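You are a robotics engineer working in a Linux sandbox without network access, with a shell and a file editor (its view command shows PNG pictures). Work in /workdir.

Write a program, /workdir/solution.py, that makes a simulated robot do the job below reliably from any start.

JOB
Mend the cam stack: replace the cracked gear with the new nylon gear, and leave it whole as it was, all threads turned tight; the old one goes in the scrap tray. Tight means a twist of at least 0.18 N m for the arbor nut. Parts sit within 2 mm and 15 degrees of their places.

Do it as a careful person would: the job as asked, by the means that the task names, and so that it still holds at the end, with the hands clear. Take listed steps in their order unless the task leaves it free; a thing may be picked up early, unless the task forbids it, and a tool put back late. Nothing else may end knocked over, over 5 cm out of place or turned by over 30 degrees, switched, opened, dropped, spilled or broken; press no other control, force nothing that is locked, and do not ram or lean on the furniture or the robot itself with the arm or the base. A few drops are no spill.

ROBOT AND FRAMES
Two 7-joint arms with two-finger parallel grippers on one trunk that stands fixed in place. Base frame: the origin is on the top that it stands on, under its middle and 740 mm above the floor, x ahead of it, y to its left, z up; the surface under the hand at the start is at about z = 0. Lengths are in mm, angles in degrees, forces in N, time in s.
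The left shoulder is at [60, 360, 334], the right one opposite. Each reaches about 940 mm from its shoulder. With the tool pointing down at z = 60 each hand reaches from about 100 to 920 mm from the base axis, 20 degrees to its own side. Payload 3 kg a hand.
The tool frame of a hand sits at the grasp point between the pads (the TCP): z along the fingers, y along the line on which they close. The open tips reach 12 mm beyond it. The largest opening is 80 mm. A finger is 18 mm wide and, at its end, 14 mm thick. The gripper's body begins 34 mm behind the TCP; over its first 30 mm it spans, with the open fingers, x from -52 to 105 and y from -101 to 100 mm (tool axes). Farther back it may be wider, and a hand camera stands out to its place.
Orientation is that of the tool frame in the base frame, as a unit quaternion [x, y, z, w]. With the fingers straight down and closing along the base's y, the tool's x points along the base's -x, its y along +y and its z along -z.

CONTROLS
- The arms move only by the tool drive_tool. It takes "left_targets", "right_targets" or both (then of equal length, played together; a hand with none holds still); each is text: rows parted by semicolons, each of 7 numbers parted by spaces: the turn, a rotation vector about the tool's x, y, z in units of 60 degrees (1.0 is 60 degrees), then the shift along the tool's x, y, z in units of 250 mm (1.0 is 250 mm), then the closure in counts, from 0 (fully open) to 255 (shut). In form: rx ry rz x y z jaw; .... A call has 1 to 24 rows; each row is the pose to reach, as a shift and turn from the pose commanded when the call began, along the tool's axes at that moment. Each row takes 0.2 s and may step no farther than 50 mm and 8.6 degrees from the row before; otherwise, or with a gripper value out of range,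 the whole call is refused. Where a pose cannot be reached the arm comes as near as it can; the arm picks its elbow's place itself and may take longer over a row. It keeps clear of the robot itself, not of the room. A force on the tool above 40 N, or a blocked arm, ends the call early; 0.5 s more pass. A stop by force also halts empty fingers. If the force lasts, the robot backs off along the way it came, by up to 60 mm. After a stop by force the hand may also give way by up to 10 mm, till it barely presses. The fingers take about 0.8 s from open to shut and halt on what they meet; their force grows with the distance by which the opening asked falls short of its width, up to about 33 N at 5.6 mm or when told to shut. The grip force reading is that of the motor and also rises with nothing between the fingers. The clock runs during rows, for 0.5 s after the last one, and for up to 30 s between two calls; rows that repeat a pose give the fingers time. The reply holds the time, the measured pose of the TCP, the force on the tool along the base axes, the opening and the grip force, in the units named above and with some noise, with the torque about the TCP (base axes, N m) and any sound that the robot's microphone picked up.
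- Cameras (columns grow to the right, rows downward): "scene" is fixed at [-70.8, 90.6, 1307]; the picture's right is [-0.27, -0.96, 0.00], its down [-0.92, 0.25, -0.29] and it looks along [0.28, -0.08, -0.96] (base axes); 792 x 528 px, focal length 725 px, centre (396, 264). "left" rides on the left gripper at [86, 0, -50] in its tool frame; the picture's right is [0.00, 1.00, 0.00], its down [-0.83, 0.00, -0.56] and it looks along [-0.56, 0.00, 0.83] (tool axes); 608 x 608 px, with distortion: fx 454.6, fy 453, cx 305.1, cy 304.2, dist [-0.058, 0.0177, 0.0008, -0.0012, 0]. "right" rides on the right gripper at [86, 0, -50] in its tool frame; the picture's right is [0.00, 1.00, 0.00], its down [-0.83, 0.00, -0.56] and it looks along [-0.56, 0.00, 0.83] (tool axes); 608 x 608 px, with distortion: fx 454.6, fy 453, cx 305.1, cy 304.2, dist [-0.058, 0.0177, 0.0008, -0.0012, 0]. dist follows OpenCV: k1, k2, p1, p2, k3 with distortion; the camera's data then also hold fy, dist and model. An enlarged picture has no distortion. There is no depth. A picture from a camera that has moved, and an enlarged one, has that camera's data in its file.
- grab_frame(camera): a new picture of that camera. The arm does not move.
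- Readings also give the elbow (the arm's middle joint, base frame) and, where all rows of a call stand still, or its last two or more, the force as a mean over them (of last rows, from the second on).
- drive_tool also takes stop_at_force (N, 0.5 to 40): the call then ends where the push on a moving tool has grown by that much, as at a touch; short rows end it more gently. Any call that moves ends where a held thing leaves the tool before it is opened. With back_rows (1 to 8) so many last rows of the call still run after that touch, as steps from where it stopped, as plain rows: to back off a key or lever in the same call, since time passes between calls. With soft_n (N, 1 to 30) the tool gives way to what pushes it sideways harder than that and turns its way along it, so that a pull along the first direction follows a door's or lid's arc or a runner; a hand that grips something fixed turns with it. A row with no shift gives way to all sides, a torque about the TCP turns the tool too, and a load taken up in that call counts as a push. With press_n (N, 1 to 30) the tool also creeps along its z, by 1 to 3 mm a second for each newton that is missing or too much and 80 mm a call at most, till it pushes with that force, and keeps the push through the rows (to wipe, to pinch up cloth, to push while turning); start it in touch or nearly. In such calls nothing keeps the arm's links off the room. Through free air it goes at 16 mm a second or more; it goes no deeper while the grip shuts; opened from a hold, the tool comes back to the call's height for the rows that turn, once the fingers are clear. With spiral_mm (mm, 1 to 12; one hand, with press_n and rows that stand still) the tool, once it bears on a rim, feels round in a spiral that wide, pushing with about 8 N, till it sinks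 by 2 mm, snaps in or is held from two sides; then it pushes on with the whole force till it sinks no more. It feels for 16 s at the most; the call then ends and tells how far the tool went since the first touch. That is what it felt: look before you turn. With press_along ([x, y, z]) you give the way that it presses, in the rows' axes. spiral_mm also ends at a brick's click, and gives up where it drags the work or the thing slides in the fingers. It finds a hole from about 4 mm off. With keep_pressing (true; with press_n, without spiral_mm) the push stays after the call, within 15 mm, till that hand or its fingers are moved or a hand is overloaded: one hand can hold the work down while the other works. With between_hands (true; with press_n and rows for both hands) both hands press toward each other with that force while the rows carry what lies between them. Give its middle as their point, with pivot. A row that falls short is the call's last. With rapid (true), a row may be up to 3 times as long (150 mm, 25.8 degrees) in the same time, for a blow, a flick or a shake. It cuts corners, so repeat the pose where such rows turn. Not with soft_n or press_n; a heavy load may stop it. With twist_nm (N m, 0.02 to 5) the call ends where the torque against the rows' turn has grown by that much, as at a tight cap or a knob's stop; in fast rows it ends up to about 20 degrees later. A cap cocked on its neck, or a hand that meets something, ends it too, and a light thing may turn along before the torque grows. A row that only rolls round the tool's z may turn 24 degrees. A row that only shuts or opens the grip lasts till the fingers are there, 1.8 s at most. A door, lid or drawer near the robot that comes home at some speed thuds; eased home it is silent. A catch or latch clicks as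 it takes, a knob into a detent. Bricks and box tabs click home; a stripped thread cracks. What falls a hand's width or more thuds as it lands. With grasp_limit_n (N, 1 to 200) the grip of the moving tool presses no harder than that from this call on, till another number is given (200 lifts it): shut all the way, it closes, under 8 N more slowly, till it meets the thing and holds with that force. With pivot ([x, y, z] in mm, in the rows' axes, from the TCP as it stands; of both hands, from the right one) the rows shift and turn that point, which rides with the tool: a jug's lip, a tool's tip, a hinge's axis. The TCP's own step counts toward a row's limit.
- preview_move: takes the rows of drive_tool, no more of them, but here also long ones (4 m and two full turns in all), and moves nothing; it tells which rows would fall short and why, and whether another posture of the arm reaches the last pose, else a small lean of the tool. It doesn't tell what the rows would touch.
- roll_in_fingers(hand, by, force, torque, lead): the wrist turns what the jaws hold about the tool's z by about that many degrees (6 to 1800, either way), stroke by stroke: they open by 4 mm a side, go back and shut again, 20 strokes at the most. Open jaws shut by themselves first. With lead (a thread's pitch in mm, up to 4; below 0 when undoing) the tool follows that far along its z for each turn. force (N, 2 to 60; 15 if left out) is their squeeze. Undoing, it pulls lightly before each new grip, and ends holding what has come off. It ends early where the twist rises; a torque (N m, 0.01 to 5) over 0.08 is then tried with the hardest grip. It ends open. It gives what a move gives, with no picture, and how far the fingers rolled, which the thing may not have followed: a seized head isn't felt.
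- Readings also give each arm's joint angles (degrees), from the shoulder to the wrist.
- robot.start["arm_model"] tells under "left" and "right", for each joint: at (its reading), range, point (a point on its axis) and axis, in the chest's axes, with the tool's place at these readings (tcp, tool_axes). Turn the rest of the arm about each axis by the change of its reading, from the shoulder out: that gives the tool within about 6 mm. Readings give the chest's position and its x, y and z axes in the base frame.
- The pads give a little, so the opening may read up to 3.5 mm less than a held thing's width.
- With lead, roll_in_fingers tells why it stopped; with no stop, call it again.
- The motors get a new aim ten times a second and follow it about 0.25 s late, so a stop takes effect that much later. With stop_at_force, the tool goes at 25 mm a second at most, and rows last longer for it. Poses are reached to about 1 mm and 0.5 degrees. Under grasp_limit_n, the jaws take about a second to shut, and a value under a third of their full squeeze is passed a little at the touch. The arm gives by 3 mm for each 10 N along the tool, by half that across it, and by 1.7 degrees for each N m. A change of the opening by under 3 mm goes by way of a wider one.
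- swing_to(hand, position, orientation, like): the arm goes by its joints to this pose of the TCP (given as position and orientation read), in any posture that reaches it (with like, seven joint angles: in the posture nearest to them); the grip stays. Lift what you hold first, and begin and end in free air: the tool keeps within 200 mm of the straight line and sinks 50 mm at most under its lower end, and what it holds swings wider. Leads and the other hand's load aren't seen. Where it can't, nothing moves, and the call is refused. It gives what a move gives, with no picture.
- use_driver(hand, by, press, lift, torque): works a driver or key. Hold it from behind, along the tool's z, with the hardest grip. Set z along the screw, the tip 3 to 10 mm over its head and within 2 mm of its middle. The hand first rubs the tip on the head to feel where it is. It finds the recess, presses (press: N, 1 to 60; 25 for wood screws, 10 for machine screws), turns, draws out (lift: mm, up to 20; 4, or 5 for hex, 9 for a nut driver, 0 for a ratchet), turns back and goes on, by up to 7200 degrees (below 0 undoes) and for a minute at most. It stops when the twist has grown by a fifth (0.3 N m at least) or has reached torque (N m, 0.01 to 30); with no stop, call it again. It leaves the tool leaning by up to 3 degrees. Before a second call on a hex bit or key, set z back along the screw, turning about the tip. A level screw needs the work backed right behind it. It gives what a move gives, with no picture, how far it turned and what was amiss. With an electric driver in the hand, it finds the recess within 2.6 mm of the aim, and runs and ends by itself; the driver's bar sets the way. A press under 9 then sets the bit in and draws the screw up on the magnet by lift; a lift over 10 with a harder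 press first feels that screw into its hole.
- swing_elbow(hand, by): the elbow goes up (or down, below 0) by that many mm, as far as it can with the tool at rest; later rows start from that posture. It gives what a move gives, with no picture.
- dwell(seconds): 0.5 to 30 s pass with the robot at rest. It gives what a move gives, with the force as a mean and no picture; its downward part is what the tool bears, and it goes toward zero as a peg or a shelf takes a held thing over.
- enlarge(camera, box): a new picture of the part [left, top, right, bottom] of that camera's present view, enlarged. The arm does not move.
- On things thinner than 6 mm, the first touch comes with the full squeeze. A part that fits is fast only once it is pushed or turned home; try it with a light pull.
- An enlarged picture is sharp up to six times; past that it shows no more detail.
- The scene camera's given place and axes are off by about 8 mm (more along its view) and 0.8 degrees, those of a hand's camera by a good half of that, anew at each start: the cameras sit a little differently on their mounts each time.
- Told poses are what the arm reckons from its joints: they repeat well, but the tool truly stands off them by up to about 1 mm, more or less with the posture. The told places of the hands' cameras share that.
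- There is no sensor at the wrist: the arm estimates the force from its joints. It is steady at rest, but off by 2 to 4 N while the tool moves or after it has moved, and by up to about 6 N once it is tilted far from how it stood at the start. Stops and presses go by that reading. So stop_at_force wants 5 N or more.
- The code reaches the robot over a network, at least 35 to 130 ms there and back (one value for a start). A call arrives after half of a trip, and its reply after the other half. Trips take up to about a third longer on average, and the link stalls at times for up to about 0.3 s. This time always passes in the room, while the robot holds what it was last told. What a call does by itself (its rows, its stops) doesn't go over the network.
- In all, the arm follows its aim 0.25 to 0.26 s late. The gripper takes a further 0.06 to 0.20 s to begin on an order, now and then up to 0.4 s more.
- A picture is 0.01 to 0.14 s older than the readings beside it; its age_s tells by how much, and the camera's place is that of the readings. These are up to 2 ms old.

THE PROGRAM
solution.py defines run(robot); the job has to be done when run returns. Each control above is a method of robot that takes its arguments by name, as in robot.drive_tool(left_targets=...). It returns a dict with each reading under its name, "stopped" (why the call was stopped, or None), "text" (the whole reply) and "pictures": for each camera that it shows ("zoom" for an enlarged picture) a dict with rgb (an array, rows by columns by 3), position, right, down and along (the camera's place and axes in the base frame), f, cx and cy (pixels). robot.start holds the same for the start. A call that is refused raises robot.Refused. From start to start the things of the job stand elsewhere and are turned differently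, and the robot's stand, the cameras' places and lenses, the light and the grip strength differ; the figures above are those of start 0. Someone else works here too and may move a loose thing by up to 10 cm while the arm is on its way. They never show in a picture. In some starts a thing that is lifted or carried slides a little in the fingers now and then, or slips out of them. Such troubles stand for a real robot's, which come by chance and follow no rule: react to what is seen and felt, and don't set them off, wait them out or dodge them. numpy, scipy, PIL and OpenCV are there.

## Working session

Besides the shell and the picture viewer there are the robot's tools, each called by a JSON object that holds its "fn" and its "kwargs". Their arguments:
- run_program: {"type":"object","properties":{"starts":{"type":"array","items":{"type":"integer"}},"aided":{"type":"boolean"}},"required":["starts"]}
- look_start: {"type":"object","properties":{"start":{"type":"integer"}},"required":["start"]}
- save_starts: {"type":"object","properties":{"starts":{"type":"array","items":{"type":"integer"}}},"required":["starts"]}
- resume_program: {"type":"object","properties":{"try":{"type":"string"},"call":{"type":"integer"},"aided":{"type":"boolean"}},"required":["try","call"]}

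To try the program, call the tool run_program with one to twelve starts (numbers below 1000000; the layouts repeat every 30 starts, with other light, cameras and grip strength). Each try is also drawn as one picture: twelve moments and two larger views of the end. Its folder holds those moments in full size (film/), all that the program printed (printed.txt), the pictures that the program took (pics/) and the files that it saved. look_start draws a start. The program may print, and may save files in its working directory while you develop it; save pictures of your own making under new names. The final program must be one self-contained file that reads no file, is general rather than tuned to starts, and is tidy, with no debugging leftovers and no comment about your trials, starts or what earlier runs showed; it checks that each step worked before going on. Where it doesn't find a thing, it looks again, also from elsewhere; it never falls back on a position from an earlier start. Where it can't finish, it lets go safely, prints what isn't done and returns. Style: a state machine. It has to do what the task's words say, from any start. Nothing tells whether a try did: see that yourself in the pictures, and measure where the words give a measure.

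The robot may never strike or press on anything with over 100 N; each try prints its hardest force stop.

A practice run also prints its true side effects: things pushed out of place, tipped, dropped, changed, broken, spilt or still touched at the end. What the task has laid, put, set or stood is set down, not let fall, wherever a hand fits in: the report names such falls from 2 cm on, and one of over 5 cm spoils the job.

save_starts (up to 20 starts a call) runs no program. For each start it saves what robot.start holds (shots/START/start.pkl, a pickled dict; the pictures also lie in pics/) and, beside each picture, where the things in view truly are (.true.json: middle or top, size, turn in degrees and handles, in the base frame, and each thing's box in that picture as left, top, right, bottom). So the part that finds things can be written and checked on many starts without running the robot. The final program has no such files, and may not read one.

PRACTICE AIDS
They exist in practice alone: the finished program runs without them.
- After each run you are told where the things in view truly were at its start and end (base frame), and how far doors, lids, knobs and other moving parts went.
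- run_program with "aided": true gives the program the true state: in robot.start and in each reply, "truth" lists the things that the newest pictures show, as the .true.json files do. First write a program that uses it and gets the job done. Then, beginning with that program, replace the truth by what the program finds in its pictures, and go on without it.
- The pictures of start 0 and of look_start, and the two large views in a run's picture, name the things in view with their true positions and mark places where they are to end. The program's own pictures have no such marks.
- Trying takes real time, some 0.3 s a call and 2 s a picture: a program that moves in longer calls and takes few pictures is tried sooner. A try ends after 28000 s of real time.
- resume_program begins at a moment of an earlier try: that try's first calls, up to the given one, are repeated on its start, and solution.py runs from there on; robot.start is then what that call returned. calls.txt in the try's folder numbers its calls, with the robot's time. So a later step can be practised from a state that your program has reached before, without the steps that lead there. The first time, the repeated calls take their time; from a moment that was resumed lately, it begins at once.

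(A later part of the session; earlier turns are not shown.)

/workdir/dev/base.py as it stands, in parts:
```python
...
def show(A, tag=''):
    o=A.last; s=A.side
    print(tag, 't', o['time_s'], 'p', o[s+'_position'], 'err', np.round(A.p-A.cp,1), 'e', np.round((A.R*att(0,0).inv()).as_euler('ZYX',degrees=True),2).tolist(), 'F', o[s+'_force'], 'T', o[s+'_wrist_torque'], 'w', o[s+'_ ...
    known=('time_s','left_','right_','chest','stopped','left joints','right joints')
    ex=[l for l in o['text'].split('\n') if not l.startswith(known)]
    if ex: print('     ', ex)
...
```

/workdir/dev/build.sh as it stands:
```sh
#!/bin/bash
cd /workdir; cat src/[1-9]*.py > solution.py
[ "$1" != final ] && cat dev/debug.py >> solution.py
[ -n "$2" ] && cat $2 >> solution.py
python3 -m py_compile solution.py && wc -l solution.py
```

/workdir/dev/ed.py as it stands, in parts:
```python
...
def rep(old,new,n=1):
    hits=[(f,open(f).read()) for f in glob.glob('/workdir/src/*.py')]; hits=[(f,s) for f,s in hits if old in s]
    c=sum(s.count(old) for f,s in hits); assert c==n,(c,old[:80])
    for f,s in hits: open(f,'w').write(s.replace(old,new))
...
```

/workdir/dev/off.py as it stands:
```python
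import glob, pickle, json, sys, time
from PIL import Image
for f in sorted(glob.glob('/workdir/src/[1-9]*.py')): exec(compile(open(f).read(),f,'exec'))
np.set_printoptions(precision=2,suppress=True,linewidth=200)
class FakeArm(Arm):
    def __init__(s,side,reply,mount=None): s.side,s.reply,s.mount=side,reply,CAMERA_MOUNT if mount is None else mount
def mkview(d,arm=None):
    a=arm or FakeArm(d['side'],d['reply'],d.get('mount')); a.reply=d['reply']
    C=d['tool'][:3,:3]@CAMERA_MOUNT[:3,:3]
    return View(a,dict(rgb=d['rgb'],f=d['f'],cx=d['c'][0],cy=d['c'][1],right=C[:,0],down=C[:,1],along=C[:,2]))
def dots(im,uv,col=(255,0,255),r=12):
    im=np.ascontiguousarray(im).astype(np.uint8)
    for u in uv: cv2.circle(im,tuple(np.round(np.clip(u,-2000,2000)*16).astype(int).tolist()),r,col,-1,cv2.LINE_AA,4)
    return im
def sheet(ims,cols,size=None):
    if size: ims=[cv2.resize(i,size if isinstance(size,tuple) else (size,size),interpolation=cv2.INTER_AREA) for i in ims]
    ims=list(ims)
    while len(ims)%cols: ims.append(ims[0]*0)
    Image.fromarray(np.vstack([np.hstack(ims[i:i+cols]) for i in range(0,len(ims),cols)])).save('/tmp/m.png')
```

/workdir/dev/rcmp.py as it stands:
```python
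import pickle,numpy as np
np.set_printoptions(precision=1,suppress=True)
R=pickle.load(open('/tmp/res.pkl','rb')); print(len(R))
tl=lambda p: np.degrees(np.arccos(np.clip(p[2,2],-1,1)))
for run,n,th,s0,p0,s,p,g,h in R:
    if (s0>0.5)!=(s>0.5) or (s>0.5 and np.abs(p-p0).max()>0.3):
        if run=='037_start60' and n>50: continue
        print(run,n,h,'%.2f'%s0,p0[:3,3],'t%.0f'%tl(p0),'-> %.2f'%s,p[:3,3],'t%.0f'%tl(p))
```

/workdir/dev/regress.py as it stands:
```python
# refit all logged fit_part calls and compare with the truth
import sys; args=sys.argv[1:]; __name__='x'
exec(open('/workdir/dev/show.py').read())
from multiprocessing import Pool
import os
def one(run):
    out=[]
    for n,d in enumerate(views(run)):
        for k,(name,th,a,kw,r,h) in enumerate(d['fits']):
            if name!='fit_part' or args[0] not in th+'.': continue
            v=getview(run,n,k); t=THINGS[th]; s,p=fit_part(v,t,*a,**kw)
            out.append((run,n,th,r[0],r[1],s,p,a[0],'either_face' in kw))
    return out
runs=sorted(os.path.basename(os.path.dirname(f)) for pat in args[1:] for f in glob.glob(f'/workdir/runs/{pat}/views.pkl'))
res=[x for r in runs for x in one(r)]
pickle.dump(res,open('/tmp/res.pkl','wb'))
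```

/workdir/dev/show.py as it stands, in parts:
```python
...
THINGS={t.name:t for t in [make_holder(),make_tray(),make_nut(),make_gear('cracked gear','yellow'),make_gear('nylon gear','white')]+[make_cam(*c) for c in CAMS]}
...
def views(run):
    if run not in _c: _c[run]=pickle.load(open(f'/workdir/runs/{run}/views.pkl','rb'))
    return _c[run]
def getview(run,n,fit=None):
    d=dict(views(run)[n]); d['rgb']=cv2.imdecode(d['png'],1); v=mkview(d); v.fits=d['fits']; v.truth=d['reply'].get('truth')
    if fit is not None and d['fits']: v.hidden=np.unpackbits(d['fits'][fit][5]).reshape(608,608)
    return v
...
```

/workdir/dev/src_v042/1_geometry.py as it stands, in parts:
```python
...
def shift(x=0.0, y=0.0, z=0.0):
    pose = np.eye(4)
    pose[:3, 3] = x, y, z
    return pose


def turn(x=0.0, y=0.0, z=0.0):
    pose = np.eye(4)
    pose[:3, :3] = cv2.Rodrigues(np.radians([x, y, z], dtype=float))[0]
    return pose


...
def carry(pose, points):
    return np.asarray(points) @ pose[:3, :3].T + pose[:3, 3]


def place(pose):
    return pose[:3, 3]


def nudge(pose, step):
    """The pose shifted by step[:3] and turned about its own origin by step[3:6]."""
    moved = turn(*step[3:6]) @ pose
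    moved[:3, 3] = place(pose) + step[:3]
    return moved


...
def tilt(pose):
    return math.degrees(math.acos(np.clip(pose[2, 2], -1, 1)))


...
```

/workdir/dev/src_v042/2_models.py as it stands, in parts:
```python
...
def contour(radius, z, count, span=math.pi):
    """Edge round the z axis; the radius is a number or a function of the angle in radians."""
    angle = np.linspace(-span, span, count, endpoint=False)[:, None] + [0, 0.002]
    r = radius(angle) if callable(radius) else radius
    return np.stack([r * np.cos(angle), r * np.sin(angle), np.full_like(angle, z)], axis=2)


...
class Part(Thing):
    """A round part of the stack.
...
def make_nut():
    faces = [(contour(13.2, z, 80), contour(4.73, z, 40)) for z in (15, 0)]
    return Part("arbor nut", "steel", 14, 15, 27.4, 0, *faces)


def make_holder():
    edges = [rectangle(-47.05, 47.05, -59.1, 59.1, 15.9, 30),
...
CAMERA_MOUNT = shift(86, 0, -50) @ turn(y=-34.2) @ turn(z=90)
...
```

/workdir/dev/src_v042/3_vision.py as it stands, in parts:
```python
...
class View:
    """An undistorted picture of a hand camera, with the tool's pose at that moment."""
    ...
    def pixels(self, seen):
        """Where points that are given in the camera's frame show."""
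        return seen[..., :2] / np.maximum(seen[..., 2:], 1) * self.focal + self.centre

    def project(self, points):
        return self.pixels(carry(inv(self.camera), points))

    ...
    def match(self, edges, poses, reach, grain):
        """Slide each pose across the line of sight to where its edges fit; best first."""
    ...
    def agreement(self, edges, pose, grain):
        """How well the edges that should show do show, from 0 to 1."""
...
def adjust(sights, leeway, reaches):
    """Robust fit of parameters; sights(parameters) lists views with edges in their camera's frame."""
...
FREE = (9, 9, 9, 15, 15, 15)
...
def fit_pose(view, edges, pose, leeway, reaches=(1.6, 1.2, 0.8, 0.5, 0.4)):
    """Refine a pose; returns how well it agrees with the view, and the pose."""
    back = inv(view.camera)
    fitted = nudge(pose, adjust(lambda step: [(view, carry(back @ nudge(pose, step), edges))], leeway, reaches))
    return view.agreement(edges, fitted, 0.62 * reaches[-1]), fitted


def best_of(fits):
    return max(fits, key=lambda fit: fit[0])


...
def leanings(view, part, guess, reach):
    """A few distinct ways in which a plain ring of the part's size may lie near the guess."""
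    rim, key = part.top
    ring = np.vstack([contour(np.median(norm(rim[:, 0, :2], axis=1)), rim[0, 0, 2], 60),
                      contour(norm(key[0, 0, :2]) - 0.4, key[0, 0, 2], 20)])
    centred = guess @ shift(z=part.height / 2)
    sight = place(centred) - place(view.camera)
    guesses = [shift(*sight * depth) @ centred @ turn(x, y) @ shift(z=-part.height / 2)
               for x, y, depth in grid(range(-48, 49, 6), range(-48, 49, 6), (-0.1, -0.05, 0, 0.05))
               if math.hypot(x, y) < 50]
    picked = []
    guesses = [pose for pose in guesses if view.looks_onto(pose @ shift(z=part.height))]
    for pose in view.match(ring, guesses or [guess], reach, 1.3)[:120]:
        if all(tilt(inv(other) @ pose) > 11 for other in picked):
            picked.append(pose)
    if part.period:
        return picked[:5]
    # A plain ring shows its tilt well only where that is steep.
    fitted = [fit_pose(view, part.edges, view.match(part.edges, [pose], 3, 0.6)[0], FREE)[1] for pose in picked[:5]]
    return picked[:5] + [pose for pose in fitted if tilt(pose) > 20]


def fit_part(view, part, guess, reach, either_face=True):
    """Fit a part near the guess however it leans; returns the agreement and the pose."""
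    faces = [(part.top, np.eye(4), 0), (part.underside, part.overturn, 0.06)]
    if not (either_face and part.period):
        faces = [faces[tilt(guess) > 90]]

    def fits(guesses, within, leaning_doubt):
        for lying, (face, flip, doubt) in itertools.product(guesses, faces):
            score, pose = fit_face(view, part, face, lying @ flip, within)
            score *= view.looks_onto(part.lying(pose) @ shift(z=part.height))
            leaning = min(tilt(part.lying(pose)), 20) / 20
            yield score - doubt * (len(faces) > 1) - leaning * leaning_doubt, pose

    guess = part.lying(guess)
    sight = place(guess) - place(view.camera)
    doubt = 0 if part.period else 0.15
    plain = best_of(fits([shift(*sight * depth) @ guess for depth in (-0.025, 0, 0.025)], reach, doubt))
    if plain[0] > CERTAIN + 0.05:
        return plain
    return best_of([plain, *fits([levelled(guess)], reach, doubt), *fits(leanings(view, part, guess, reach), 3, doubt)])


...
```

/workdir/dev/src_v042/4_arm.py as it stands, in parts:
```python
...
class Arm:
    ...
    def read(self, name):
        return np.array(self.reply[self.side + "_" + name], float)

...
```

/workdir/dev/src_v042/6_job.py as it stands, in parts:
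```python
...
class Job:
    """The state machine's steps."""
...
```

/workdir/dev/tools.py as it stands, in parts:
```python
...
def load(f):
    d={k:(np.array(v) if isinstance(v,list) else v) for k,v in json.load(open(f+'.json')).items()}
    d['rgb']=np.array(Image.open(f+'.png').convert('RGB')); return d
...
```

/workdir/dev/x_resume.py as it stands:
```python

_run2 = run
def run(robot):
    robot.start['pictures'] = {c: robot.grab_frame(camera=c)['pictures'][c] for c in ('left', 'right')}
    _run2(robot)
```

View /tmp/m.png

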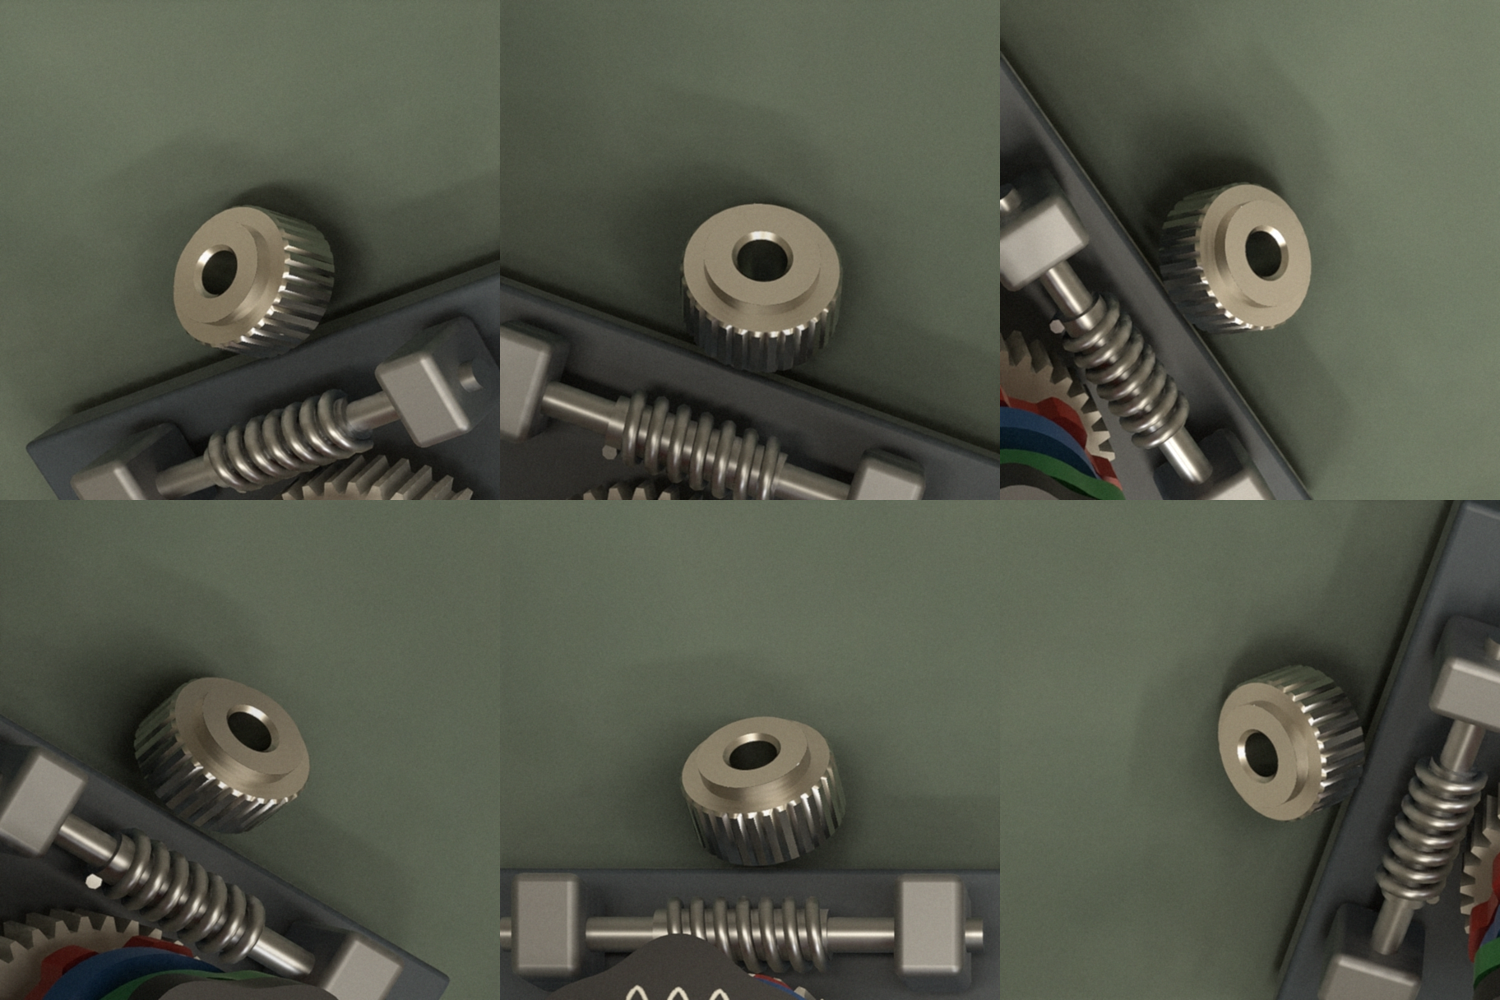

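```bash
cd /workdir && cat > dev/nutu.py <<'E'
exec(open('/workdir/dev/off.py').read())
def picview(path):
    j=json.load(open(path+'.json')); rgb=np.array(Image.open(path+'.png').convert('RGB'))
    cam=shift(*j['position']); cam[:3,:3]=Rotation.from_matrix(np.transpose([j['right'],j['down'],j['along']])).as_matrix()
    tool=cam@inv(CAMERA_MOUNT)
    a=FakeArm('right',{'right_position':place(tool),'right_orientation':Rotation.from_matrix(tool[:3,:3]).as_quat(),'right_width':80})
    return View(a,dict(j,rgb=rgb))
E
cat > /tmp/a.py <<'E'
exec(open('/workdir/dev/nutu.py').read())
V=[picview(f'/workdir/runs/042_start28/pics/{n}_zoom') for n in (431,440,449,456,465,473)]
nut=make_nut()
def model(zr,rb,ro,rr): return np.vstack([contour(rr,zr,80),contour(rb,0,40),contour(ro,0,40)])
E=model(3,9.5,4.73,13.2)
P=[]
for v in V:
    g=[shift(383,69,21)@turn(x,y)@turn(x=180)@shift(z=-7.5) for x in range(-30,31,5) for y in range(10,45,5)]
    s,p=best_of(fit_pose(v,E,q,FREE) for q in v.match(E,g,15,0.6)[:5]); P.append(p)
    print(round(s,2),place(p),p[:3,2],v.size,v.focal)
def sights(x):
    e=model(3+x[0],9.5+x[1],4.73+x[2],13.2)
    return [(v,carry(inv(v.camera)@nudge(p,x[3+6*i:9+6*i]),e)) for i,(v,p) in enumerate(zip(V,P))]
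x=adjust(sights,[3,3,3]+list(FREE)*6,(1.6,1.2,.8,.5,.4,.3))
print(x[:3]+[3,9.5,4.73])
for i,p in enumerate(P): q=nudge(p,x[3+6*i:9+6*i]); print(place(q),q[:3,2])
ims=[]
for v,seen in sights(x):
    px=v.pixels(seen[:,0]); c=px.mean(0).astype(int); 
    im=cv2.resize(v.rgb[c[1]-125:c[1]+125,c[0]-125:c[0]+125],None,fx=2,fy=2)
    ims.append(dots(im,(px-c+125+.5)*2-.5))
sheet(ims,3)
E
python3 /tmp/a.py
```

```text
0.49 [386.09  70.98  36.46] [-0.59 -0.06 -0.8 ] 608 2538.5
0.52 [384.89  69.63  40.72] [-0.58 -0.09 -0.81] 608 2609.1
0.53 [384.57  69.85  38.23] [-0.58 -0.12 -0.8 ] 608 2607.0
0.49 [384.74  68.8   35.49] [-0.57 -0.11 -0.81] 608 2524.8
0.56 [384.07  70.34  37.26] [-0.57 -0.08 -0.82] 608 2592.6
0.52 [387.84  68.21  39.  ] [-0.59 -0.08 -0.8 ] 608 2636.3
[2.22 9.3  4.22]
[386.32  67.47  40.78] [-0.6  -0.08 -0.8 ]
[384.59  69.26  44.19] [-0.59 -0.09 -0.8 ]
[384.    72.51  43.13] [-0.59 -0.11 -0.8 ]
[383.11  70.86  38.88] [-0.56 -0.13 -0.82]
[382.46  69.52  41.08] [-0.59 -0.09 -0.8 ]
[387.7   65.9   42.39] [-0.6  -0.09 -0.79]
```

View /tmp/m.png

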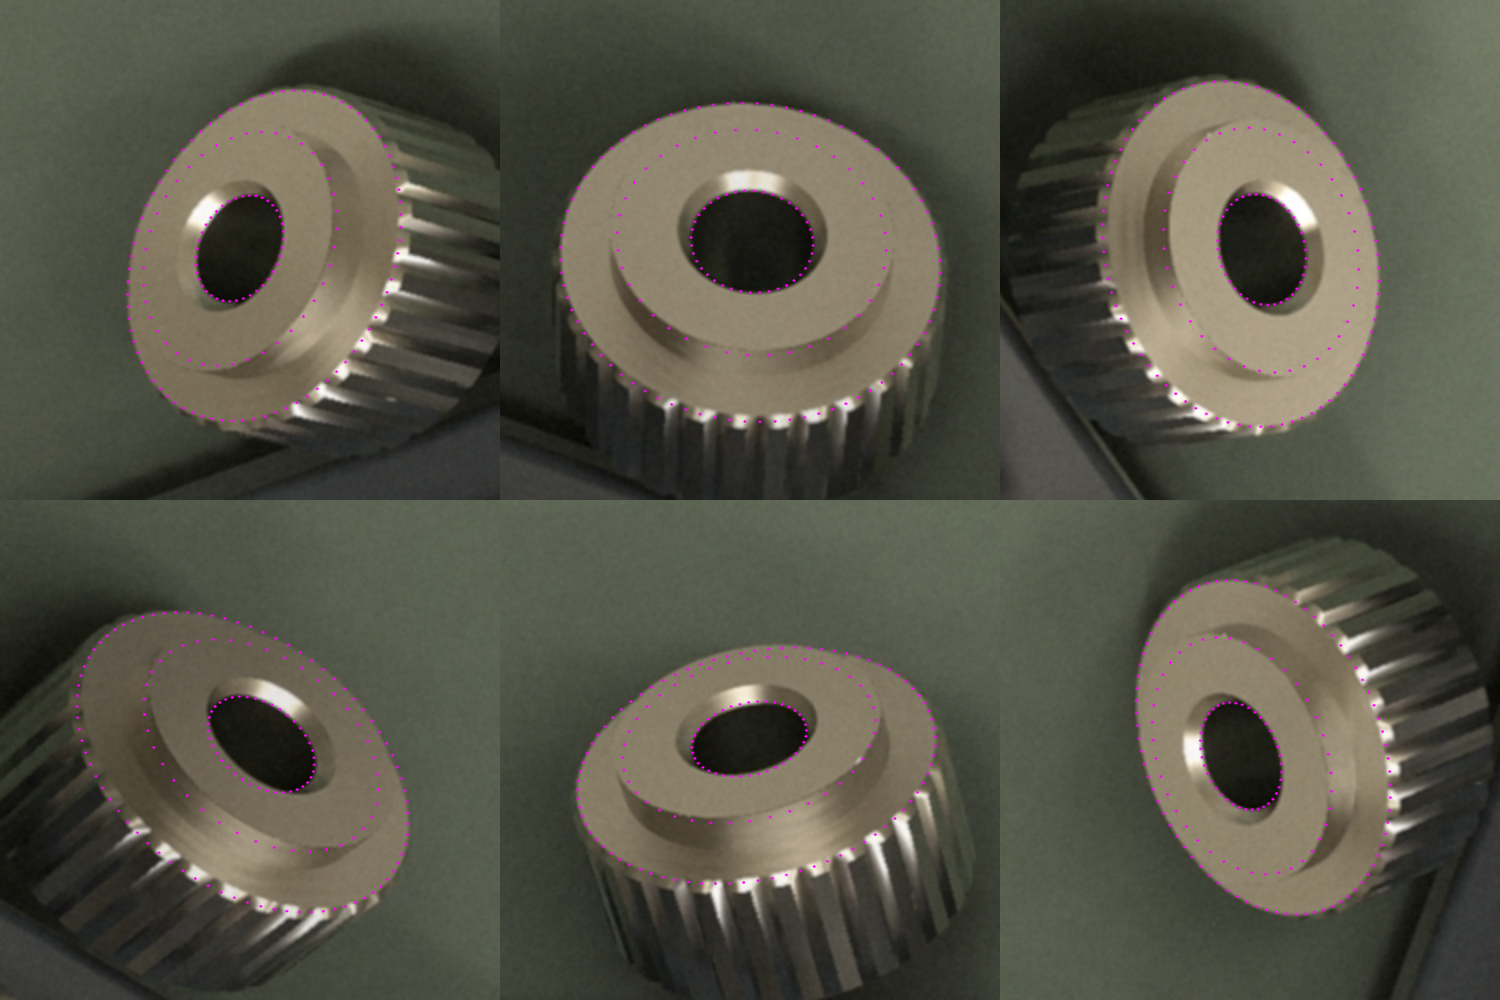

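```bash
cd /workdir && cat dev/show.py; cat > /tmp/b.py <<'E'
import sys; __name__='x'
exec(open('/workdir/dev/show.py').read())
import os
ims=[]
for f in sorted(glob.glob('/workdir/runs/040*/views.pkl'))+sorted(glob.glob('/workdir/runs/034*/views.pkl')):
    run=os.path.basename(os.path.dirname(f)); c=0
    for n,d in enumerate(views(run)):
        for k,(name,th,a,kw,r,h) in enumerate(d['fits']):
            if name=='fit_part' and 'nut' in th and r[0]>0.5 and 'either_face' not in kw and c<2:
                c+=1; v=getview(run,n,k); px=v.project(carry(r[1],THINGS[th].edges[:,0])); cc=px.mean(0); h=(px.max(0)-px.min(0)).max()*0.7
                im=cv2.getRectSubPix(v.rgb,(int(2*h),int(2*h)),tuple(cc)); ims.append(cv2.resize(im,(360,360)).astype(np.uint8)); print(run,n,round(r[0],2),place(r[1]),round(tilt(r[1])))
sheet(ims[:12],4)
E
python3 /tmp/b.py
```

```text
# usage: show.py run view,view,... [size] [cols]
exec(open('/workdir/dev/off.py').read())
THINGS={t.name:t for t in [make_holder(),make_tray(),make_nut(),make_gear('cracked gear','yellow'),make_gear('nylon gear','white')]+[make_cam(*c) for c in CAMS]}
_c={}
def views(run):
    if run not in _c: _c[run]=pickle.load(open(f'/workdir/runs/{run}/views.pkl','rb'))
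    return _c[run]
def getview(run,n,fit=None):
    d=dict(views(run)[n]); d['rgb']=cv2.imdecode(d['png'],1); v=mkview(d); v.fits=d['fits']; v.truth=d['reply'].get('truth')
    if fit is not None and d['fits']: v.hidden=np.unpackbits(d['fits'][fit][5]).reshape(608,608)
    return v
def drawn(run,n):
    v=getview(run,n,-1); im=np.clip(v.tone*1.25-55,0,255).astype(np.uint8); y=40
    for name,th,a,k,r,h in v.fits:
        t=THINGS[th]; E=np.vstack(t.underside) if tilt(r[1])>90 else t.edges; v.hidden=np.unpackbits(h).reshape(608,608)
        if name=='fit_face' and r[0]<max(f[4][0] for f in v.fits if f[0]==name): continue
        u=v.project(carry(r[1],E[:,0])); im=dots(im,u[v.shows(u)]); cv2.putText(im,'%s %.2f'%(th,r[0]),(4,y),0,.7,(255,255,0),2); y+=22
    cv2.putText(im,f'{run} v{n}',(4,18),0,.7,(0,255,255),2); return im
if __name__=='__main__':
    items=[(a.split(':')[0].replace('_','_start'),int(n)) for a in sys.argv[3:] for n in a.split(':')[1].split(',')]
    sheet([drawn(*i) for i in items],int(sys.argv[1]),int(sys.argv[2]))
040_start15 11 0.9 [268.14 170.15 100.61] 0
040_start15 14 0.73 [174.82 129.38  10.77] 0
040_start60 11 0.89 [268.56  20.4  101.16] 0
040_start60 14 0.6 [369.36 109.72  10.82] 0
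040_start72 11 0.88 [269.98  69.04 100.7 ] 0
040_start72 14 0.99 [321.55 161.74  10.14] 0
040_start73 11 0.9 [319.27  69.88 100.52] 0
040_start73 14 0.75 [423.28 159.01  10.99] 0
034_start15 12 0.74 [175.55 129.6   10.76] 0
034_start15 58 0.96 [173.99 129.22  10.01] 0
034_start60 12 0.6 [369.06 109.33  10.85] 0
034_start60 66 0.85 [367.78 109.36  10.26] 0
034_start63 12 0.73 [390.94 291.05  16.29] 0
034_start63 62 0.68 [391.34 291.15   9.26] 18
034_start64 12 0.93 [345.94 211.24  10.52] 0
034_start64 59 0.79 [346.33 212.43  10.6 ] 0
034_start65 12 0.98 [344.88 210.91  10.36] 0
034_start65 61 0.85 [345.2  211.99   9.89] 0
034_start73 12 0.68 [421.27 159.05  11.2 ] 0
034_start73 70 0.8 [420.62 159.37  10.63] 0
```

View /tmp/m.png

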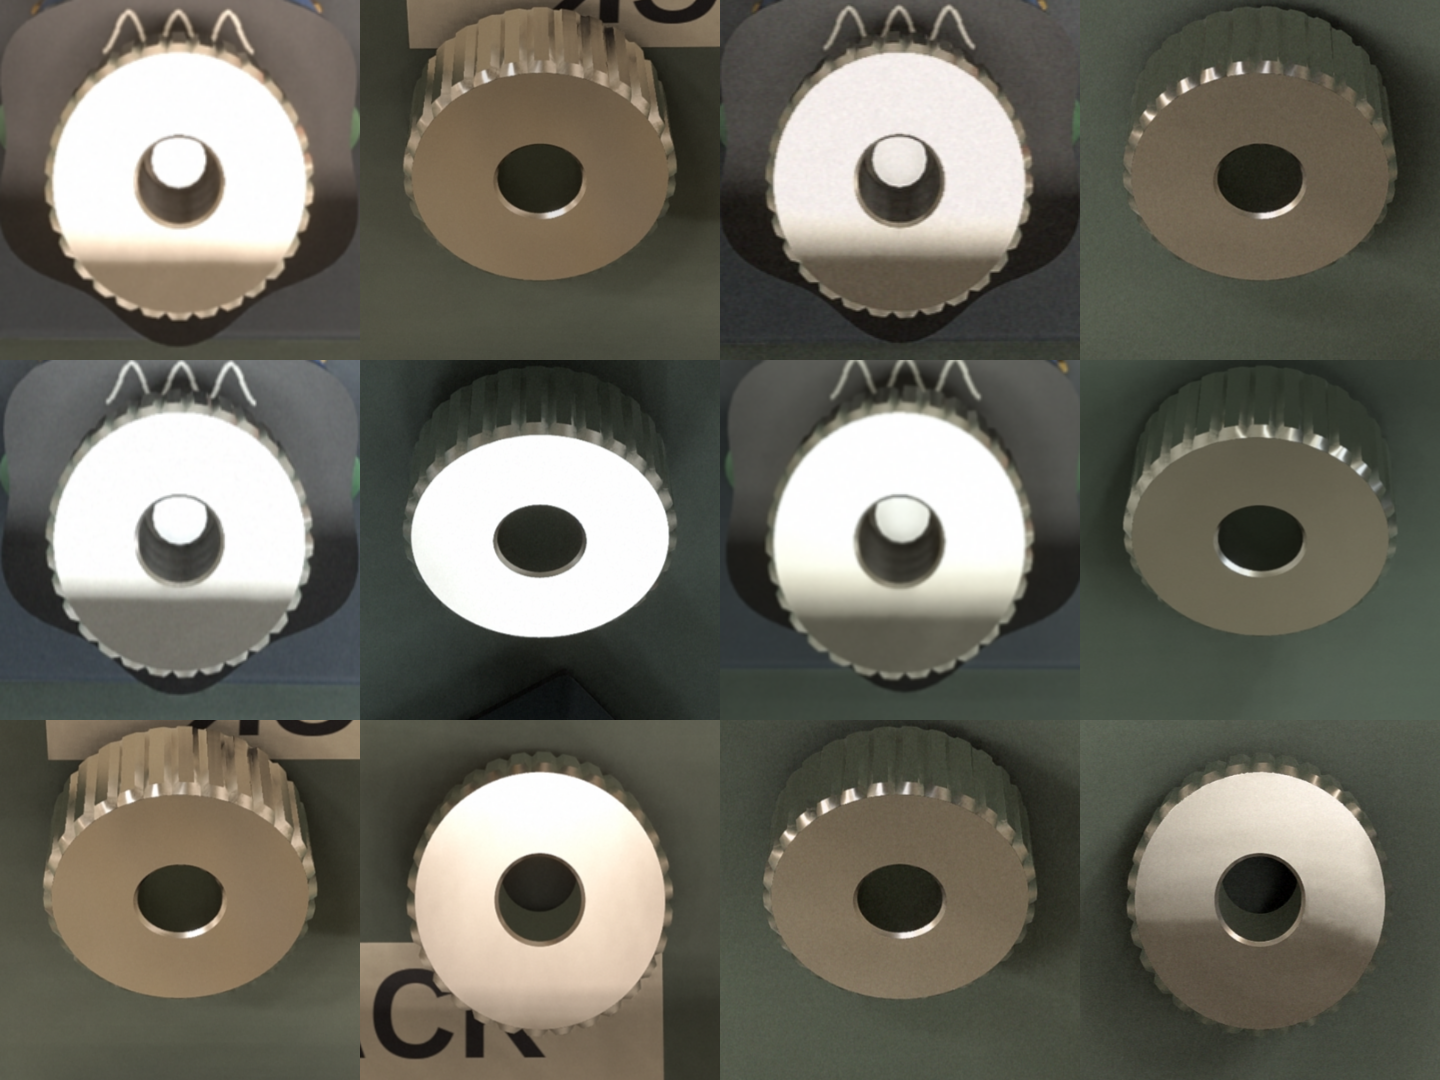

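```bash
cd /workdir && cat > /tmp/a.py <<'E'
exec(open('/workdir/dev/nutu.py').read())
V=[picview(f'/workdir/runs/042_start28/pics/{n}_zoom') for n in (431,440,449,456,465,473)]
nut=make_nut()
def model(x): return np.vstack([contour(13.2,3+x[0],80),contour(4.2+x[1],0.9+x[2],40),contour(5.1+x[3],0,40),contour(9.5+x[4],0,40)])
E=model(np.zeros(5))
P=[]
for v in V:
    g=[shift(383,69,21)@turn(x,y)@turn(x=180)@shift(z=-7.5) for x in range(-30,31,5) for y in range(10,45,5)]
    s,p=best_of(fit_pose(v,E[:120],q,FREE) for q in v.match(E,g,15,0.6)[:5]); P.append(p)
    print(round(s,2),place(p),p[:3,2])
def sights(x):
    e=model(x)
    return [(v,carry(inv(v.camera)@nudge(p,x[5+6*i:11+6*i]),e)) for i,(v,p) in enumerate(zip(V,P))]
x=adjust(sights,[3]*5+list(FREE)*6,(.5,.4,.3,.3,.3))
print(x[:5]+[3,4.2,.9,5.1,9.5])
for i,(v,p) in enumerate(zip(V,P)):
    q=nudge(p,x[5+6*i:11+6*i]); e=model(x); print(place(q),q[:3,2],[round(v.agreement(e[a:b],q,.25),2) for a,b in [(0,80),(80,120),(120,160),(160,200)]])
E
python3 /tmp/a.py
```

```text
0.8 [386.52  69.33  38.98] [-0.6  -0.08 -0.79]
0.83 [385.08  69.58  42.02] [-0.59 -0.09 -0.8 ]
0.82 [384.71  70.95  40.38] [-0.6  -0.11 -0.79]
0.74 [384.27  70.15  38.05] [-0.6  -0.11 -0.8 ]
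0.76 [383.42  69.91  40.09] [-0.6  -0.1  -0.79]
0.79 [388.11  67.09  41.08] [-0.6  -0.09 -0.79]
[2.95 4.22 0.97 5.15 9.83]
[387.19  65.87  43.82] [-0.61 -0.1  -0.79] [np.float64(0.72), np.float64(0.95), np.float64(0.77), np.float64(0.6)]
[385.24  69.43  44.29] [-0.61 -0.1  -0.79] [np.float64(0.74), np.float64(0.95), np.float64(0.87), np.float64(0.39)]
[384.68  72.58  43.81] [-0.61 -0.1  -0.79] [np.float64(0.72), np.float64(0.96), np.float64(0.87), np.float64(0.52)]
[383.16  72.36  42.64] [-0.61 -0.1  -0.79] [np.float64(0.62), np.float64(0.96), np.float64(0.81), np.float64(0.61)]
[382.4   69.21  43.92] [-0.61 -0.1  -0.79] [np.float64(0.66), np.float64(0.96), np.float64(0.82), np.float64(0.74)]
[388.28  65.47  44.  ] [-0.61 -0.1  -0.79] [np.float64(0.73), np.float64(0.96), np.float64(0.8), np.float64(0.61)]
```

```bash
cd /workdir && cat dev/ed.py && python3 - <<'E'
exec(open('/workdir/dev/ed.py').read())
rep('''    faces = [(contour(13.2, z, 80), contour(4.73, z, 40)) for z in (15, 0)]
    return Part("arbor nut", "steel", 14, 15, 27.4, 0, *faces)
''','''    return Part("arbor nut", "steel", 14, 15, 27.4, 0,
                (contour(13.2, 15, 80), contour(4.73, 15, 40)),
                (contour(13.5, 3, 60), np.vstack([contour(10, 0, 16), contour(5.3, 0, 28), contour(4.3, 1, 28)])))
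''')
rep('''    fitted = [fit_pose(view, part.edges, view.match(part.edges, [pose], 3, 0.6)[0], FREE)[1] for pose in picked[:5]]
''','''    fitted = [fit_pose(view, edges, view.match(edges, [pose], 3, 0.6)[0], FREE)[1]
              for edges in (part.edges, carry(part.overturn, np.vstack(part.underside))) for pose in picked[:5]]
''')
rep('''    if not (either_face and part.period):
''','''    if not either_face:
''')
E
cat > /tmp/a.py <<'E'
exec(open('/workdir/dev/nutu.py').read())
V=[picview(f'/workdir/runs/042_start28/pics/{n}_zoom') for n in (431,440,449,456,465,473)]
nut=make_nut()
for v in V:
    t=time.time(); s,p=fit_part(v,nut,shift(383,69,11),14); print(round(s,2),place(p),p[:3,2],round(time.time()-t,1))
E
python3 /tmp/a.py; python3 dev/regress.py nut '029*' '030*' '032*' '034*' '037*' '040*' && python3 dev/rcmp.py
```

```text
import glob
def rep(old,new,n=1):
    hits=[(f,open(f).read()) for f in glob.glob('/workdir/src/*.py')]; hits=[(f,s) for f,s in hits if old in s]
    c=sum(s.count(old) for f,s in hits); assert c==n,(c,old[:80])
    for f,s in hits: open(f,'w').write(s.replace(old,new))
def between(a,b,new):
    hits=[(f,open(f).read()) for f in glob.glob('/workdir/src/*.py')]; hits=[(f,s) for f,s in hits if a in s]
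    assert len(hits)==1 and hits[0][1].count(a)==1,(len(hits),a); f,s=hits[0]; i=s.index(a); j=s.index(b,i+1) if b else len(s)
    open(f,'w').write(s[:i]+new+s[j:])
0.56 [386.37  70.26  37.75] [-0.61 -0.1  -0.79] 0.7
0.62 [384.88  70.12  35.33] [-0.6  -0.1  -0.79] 0.6
0.61 [384.88  68.17  34.62] [-0.61 -0.1  -0.79] 0.6
0.56 [385.48  67.74  33.07] [-0.6  -0.1  -0.79] 0.6
0.61 [384.98  71.    34.19] [-0.6  -0.1  -0.79] 0.6
0.6 [387.85  70.19  35.59] [-0.61 -0.1  -0.79] 0.7
403
037_start60 14 True 0.70 [270.3  20.5 140.7] t0 -> 0.71 [262.   21.  136.2] t25
037_start60 31 False 0.35 [465.6 210.1  11.7] t31 -> 0.61 [462.6 209.    4.6] t32
037_start60 41 False 0.36 [461.2 202.9  17. ] t35 -> 0.52 [462.5 208.2   6.2] t32
037_start60 48 False 0.46 [462.3 207.5   3.5] t35 -> 0.56 [462.4 208.8   4.2] t32
```

```bash
cd /workdir && cat > /tmp/b.py <<'E'
import sys; __name__='x'
exec(open('/workdir/dev/show.py').read())
R=pickle.load(open('/tmp/res.pkl','rb')); nut=THINGS['arbor nut']; ims=[]
for run,n,th,s0,p0,s,p,g,h in R:
    if run=='037_start60' and n in (14,31,41,48):
        v=getview(run,n,0)
        for q in ([p0,p] if n==14 else [p]):
            E=np.vstack(nut.underside) if tilt(q)>90 else nut.edges
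            ims.append(dots(v.rgb,v.project(carry(q,E[:,0])))); print(n,q[:3,2])
        print([t for t in (v.truth or []) if 'nut' in str(t)][:1])
sheet(ims,3,500)
E
python3 /tmp/b.py
```

```text
14 [0. 0. 1.]
14 [ 0.42 -0.03  0.91]
[]
31 [-0.48  0.23  0.85]
[]
41 [-0.48  0.24  0.84]
[]
48 [-0.48  0.22  0.85]
[]
```

View /tmp/m.png

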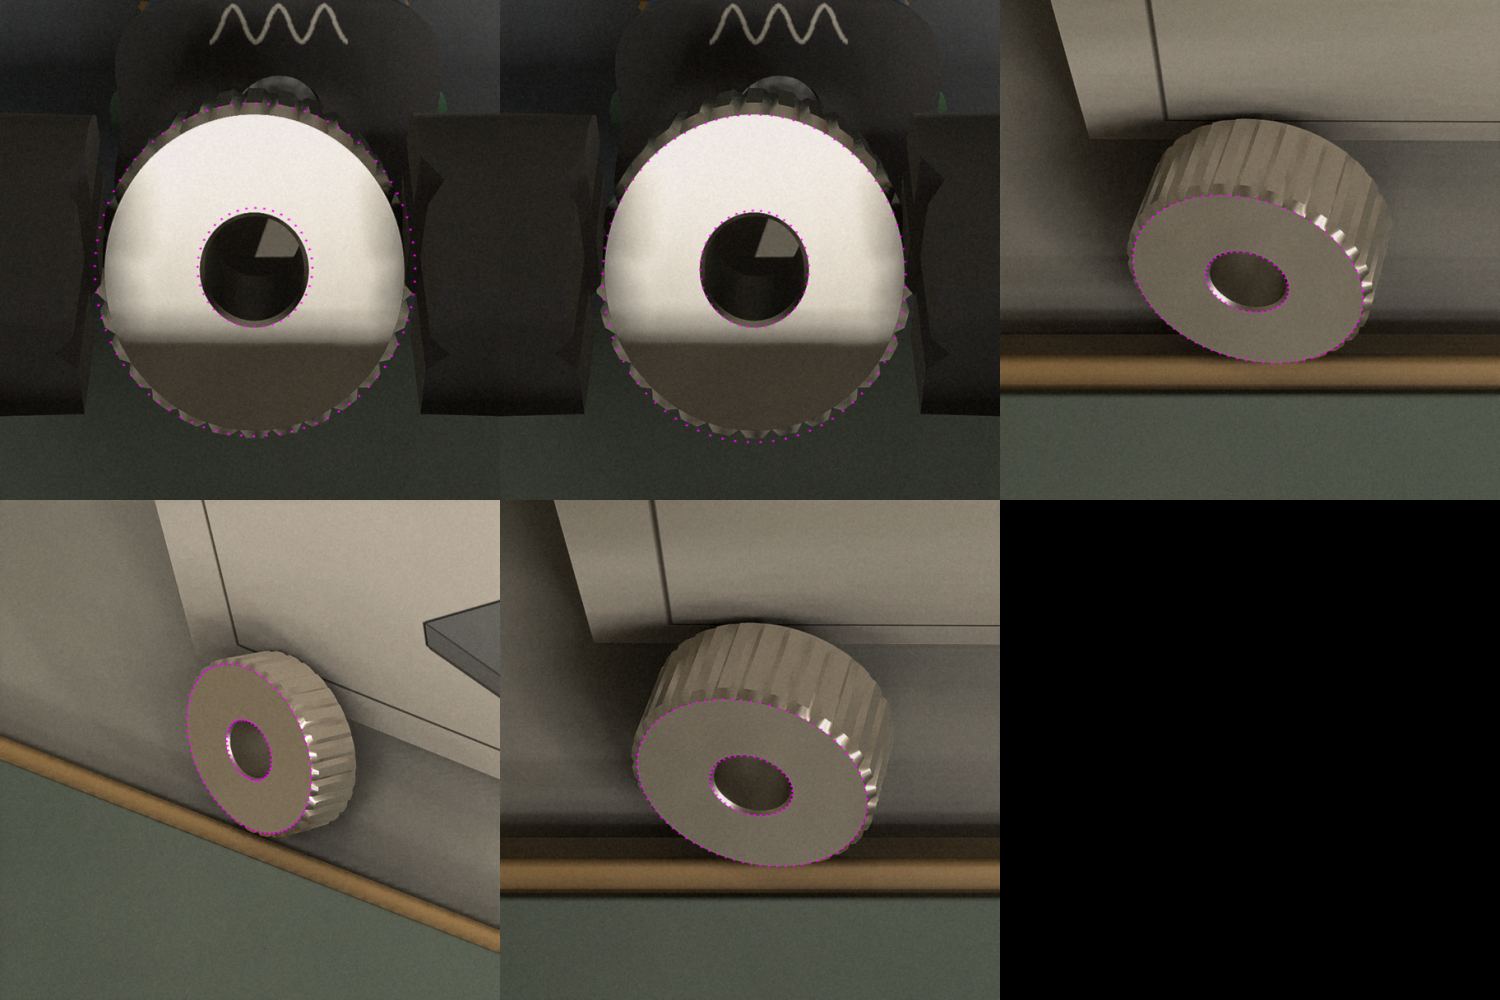

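```bash
cd /workdir && python3 - <<'E'
exec(open('/workdir/dev/ed.py').read())
rep('for depth in (-0.025, 0, 0.025)]','for depth in (-0.025, 0, 0.025, 0.05)]')
E
python3 /tmp/a.py; python3 dev/regress.py nut '029*' '030*' '032*' '034*' '037*' '040*' && python3 dev/rcmp.py
```

```text
0.56 [386.37  70.26  37.75] [-0.61 -0.1  -0.79] 0.7
0.62 [384.88  70.12  35.33] [-0.6  -0.1  -0.79] 0.7
0.61 [384.88  68.17  34.62] [-0.61 -0.1  -0.79] 0.7
0.56 [385.48  67.74  33.07] [-0.6  -0.1  -0.79] 0.7
0.61 [384.98  71.    34.19] [-0.6  -0.1  -0.79] 0.7
0.6 [387.85  70.19  35.59] [-0.61 -0.1  -0.79] 0.7
403
030_start60 79 False 0.66 [334.2  52.2  17.4] t0 -> 0.68 [331.1  51.9   9.1] t0
030_start67 60 False 0.62 [384.9 127.3   3.9] t0 -> 0.67 [383.4 134.5  -5. ] t0
030_start67 61 False 0.65 [388.6 124.4  22.4] t0 -> 0.65 [384.4 124.4   9.4] t0
030_start72 75 False 0.94 [322.3 161.1   9.8] t0 -> 0.94 [322.2 161.2   8.9] t0
032_start15 68 True 0.81 [174.7 127.2  45.9] t0 -> 0.81 [174.5 127.2  44. ] t0
032_start65 12 False 0.95 [344.6 210.7  10.6] t0 -> 0.96 [344.2 210.2   9.7] t0
032_start74 66 False 0.70 [423.5 156.6  15.5] t6 -> 0.74 [419.8 158.3   9.5] t6
032_start74 67 False 0.94 [422.4 156.9  12.1] t6 -> 0.94 [422.4 156.9  11.6] t6
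034_start15 59 True 0.85 [174.5 129.   45.3] t0 -> 0.85 [174.3 129.   43.8] t0
034_start63 62 False 0.68 [391.3 291.1   9.3] t18 -> 0.79 [395.8 292.4  10. ] t0
037_start15 74 False 0.82 [269.  169.7 106.5] t6 -> 0.94 [268.8 169.8 102.9] t6
037_start60 14 True 0.70 [270.3  20.5 140.7] t0 -> 0.76 [268.4  20.6 136.2] t0
037_start60 31 False 0.35 [465.6 210.1  11.7] t31 -> 0.61 [462.6 209.    4.6] t32
037_start60 41 False 0.36 [461.2 202.9  17. ] t35 -> 0.52 [462.5 208.2   6.2] t32
037_start60 48 False 0.46 [462.3 207.5   3.5] t35 -> 0.56 [462.4 208.8   4.2] t32
037_start72 17 True 0.71 [271.8  67.9 142.1] t0 -> 0.71 [269.9  68.5 137.5] t0
037_start73 18 False 0.68 [ 423.2 -205.3   10.8] t0 -> 0.71 [ 423.1 -205.7    7.9] t0
040_start15 60 False 0.93 [173.4 129.1  10.3] t0 -> 0.96 [173.3 129.1   9.1] t0
040_start72 13 True 0.67 [268.8  67.  126.9] t0 -> 0.68 [268.9  66.5 126.6] t0
040_start72 69 False 0.93 [321.7 161.2   9.6] t0 -> 0.94 [321.9 161.3   7.5] t0
```

```bash
cd /workdir && sed -n 383,398p runs/042_start28/calls.txt | cut -c1-170; cat runs/042_start28/printed.txt; cat dev/debug.py | head -70
```

```text
383 787.4 s drive_tool
384 788.6 s drive_tool
385 790.5 s drive_tool
386 790.6 s enlarge
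387 791.8 s swing_elbow
388 792.2 s preview_move
389 796.1 s drive_tool
390 797.3 s drive_tool
391 798.7 s drive_tool
392 798.9 s preview_move
393 800.7 s drive_tool
394 800.8 s enlarge
395 801.6 s preview_move
396 804.6 s drive_tool
397 804.7 s enlarge
398 804.9 s enlarge
Setback: the red cam slipped out of the fingers
Setback: the nylon gear is not where it was
Setback: the arbor nut slipped out of the fingers
Cannot go on: the arbor nut is nowhere to be seen
Not done: the arbor nut is not tight on the mended stack.


# ======== DEBUG (development only) ========
import pickle, time, traceback
np.set_printoptions(precision=2, suppress=True, linewidth=220)
LOG = open('log.txt', 'w'); VIEWS = []; CUR = {}
def log(*a): print(*a, file=LOG); LOG.flush()
def ps(T): return 'None' if T is None else '(%.1f %.1f %.1f y%.1f t%.1f)' % (*place(T), yaw(T), tilt(T))
class Spy:
    def __init__(s, r): s.r = r; s.start = r.start; s.Refused = r.Refused
    def __getattr__(s, n):
        f = getattr(s.r, n)
        def g(**k):
            try: o = f(**k)
            except s.Refused as e: log('   REFUSED', n, e); raise
            if n == 'preview_move':
                if 'every row' not in o['text']: log('   preview', o['text'][:260].replace('\n', ' '))
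            elif n != 'enlarge':
                sd = k.get('hand') or ('left' if 'left_targets' in k else 'right')
                ex = [l for l in o['text'].split('\n') if not l.startswith(('time_s', 'left', 'right_', 'right j', 'chest', 'stopped', 'truth'))]
                T = np.eye(4); T[:3, :3] = Rotation.from_quat(o[sd + '_orientation']).as_matrix()
                log('   ', n[:5], sd[0], 't%.1f' % o['time_s'], {a[:4]: b for a, b in k.items() if 'targets' not in a and a not in ('hand', 'like', 'orientation', 'position')} or '', o[sd + '_position'], 'h%.1f s%.1f' % (heading_of(T), 180 - tilt(T)), 'F', o[sd + '_force'], 'Tz', o[sd + '_wrist_torque'][2], 'w', o[sd + '_width'], 'q', [round(x) for x in o[sd + '_joint angles']], (o['stopped'] or '')[:200], ex or '')
            return o
        return g
_vi = View.__init__
def vi(s, arm, pic):
    _vi(s, arm, pic); s.n = len(VIEWS); s.fits = []
    VIEWS.append(dict(side=arm.side, reply={k: x for k, x in arm.reply.items() if k not in ('pictures', 'arm_model')}, png=cv2.imencode('.png', s.rgb.astype(np.uint8))[1], tool=s.tool, f=s.focal, c=s.centre, mount=arm.mount, fits=s.fits))
View.__init__ = vi
def spy_fit(name):
    f = globals()[name]
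    def g(view, thing, *a, **k):
        t = time.process_time(); CUR['d'] = CUR.get('d', 0) + 1
        try: r = f(view, thing, *a, **k)
        finally: CUR['d'] -= 1
        if not CUR['d']:
            view.fits.append((name, thing.name, a, k, r, np.packbits(view.hidden))); log('  v%d' % view.n, name, thing.name, '%.2f' % r[0], ps(r[1]), '%.1fs' % (time.process_time() - t))
        return r
    globals()[name] = g
for n in ('fit_part', 'fit_level'): spy_fit(n)
_fp = fit_pose
def fit_pose(*a, **k): CUR['last'] = r = _fp(*a, **k); return r
_oa = Job.on_arbor
def oa(s, view, part, level):
    r = _oa(s, view, part, level); view.fits.append(('fit_face', part.name, (s.bench.seat(level),), {}, CUR['last'], np.packbits(view.hidden)))
    log('  v%d on_arbor' % view.n, part.name, '%.2f rise %.2f' % (r[0], r[1][2, 3]), ps(inv(s.bench.holder.pose) @ CUR['last'][1])); return r
Job.on_arbor = oa
def spy_state(n):
    f = getattr(Job, n)
    def g(s, *a, **k):
        CUR['job'] = s
        if n not in ('choose', 'proceed', 'sight_load', 'sight_top', 'take_nut'): log('==', n, s.arm.load and s.arm.load.name, 't', s.arm.reply['time_s'])
        try: r = f(s, *a, **k)
        except (Setback, Stuck) as e: log('!!', n, type(e).__name__, e); raise
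        if n == 'start': log('mount', step_to(CAMERA_MOUNT, s.arm.mount), ps(s.bench.holder.pose), ps(s.bench.board[0]), s.bench.board[1])
        if n == 'sight_load': g_ = inv(s.arm.hold); log('  grip', r, place(g_), 'h%.1f s%.1f' % (heading_of(g_), 180 - tilt(g_)), 'roll %.1f' % np.degrees(g_[2, 1]))
        if n == 'take_nut': log('  nut rise %.1f' % r)
        return r
    setattr(Job, n, g)
for n in [s.value for s in State if s.value] + ['sight_load', 'sight_top', 'take_nut']: spy_state(n)
_run = run
def run(robot):
    try: _run(Spy(robot))
    except Exception: log(traceback.format_exc()); raise
    finally: pickle.dump(VIEWS, open('views.pkl', 'wb')); print('cpu', round(time.process_time()))
def NUT(job):
    o = job.robot.r.grab_frame(camera=job.arm.side)
    log('  TRUTH', [(t['name'], t['yaw'], t['foot_top_z']) for t in o.get('truth', []) if 'arbor' in t['name']])
```

```bash
cd /workdir && cat dev/x_resume.py > dev/x_nutres.py && cat >> dev/x_nutres.py <<'E'
_ji = Job.__init__
def ji(s, robot):
    _ji(s, robot); b = s.bench
    b.stack = [b.new_gear, *b.cams]; s.placed = 5
Job.__init__ = ji
E
dev/build.sh debug dev/x_nutres.py
```

```text
1849 solution.py
```

{"fn": "resume_program", "kwargs": {"try": "042_start28", "call": 391}}

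```text
start 28: the program ran to its end; ended at 1299 s after 209 calls; force stops 1, the hardest at 40 N; side effects: none; picture: runs/043_start28/film.png
truly, at the start (base frame, mm): nylon gear middle [259.0, -121.0, 20.0], turned -42.0 degrees; pattern cam middle [320.0, 70.0, 56.0], turned -90.0 degrees; pattern cam middle [320.0, 70.0, 67.0], turned -90.0 degrees; pattern cam middle [320.0, 70.0, 78.0], turned -90.0 degrees; pattern cam middle [320.0, 70.0, 89.0], turned -90.0 degrees; arbor nut middle [320.0, 70.0, 102.0], turned -90.0 degrees; cracked gear middle [320.0, 70.0, 42.0], turned -90.0 degrees; cams scrap top [395.0, -105.0, 15.0], turned -90.0 degrees; cam stack leaflet middle [617.0, 51.0, 133.0], turned -90.0 degrees; scrap tray middle [395.0, -105.0, 20.0], turned -90.0 degrees
truly, at the end (base frame, mm): nylon gear middle [319.0, 69.0, 42.0], turned -91.0 degrees; pattern cam middle [319.0, 69.0, 56.0], turned -93.0 degrees; pattern cam middle [319.0, 69.0, 67.0], turned -94.0 degrees; pattern cam middle [319.0, 70.0, 78.0], turned -93.0 degrees; pattern cam middle [319.0, 70.0, 89.0], turned -93.0 degrees; arbor nut middle [319.0, 70.0, 102.0], turned -57.0 degrees; cracked gear middle [395.0, -105.0, 24.0], turned -90.0 degrees; cams scrap top [395.0, -105.0, 15.0], turned -90.0 degrees
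Done: the stack stands on the nylon gear, its nut is tight, and the cracked gear is in the tray.
cpu 42
```

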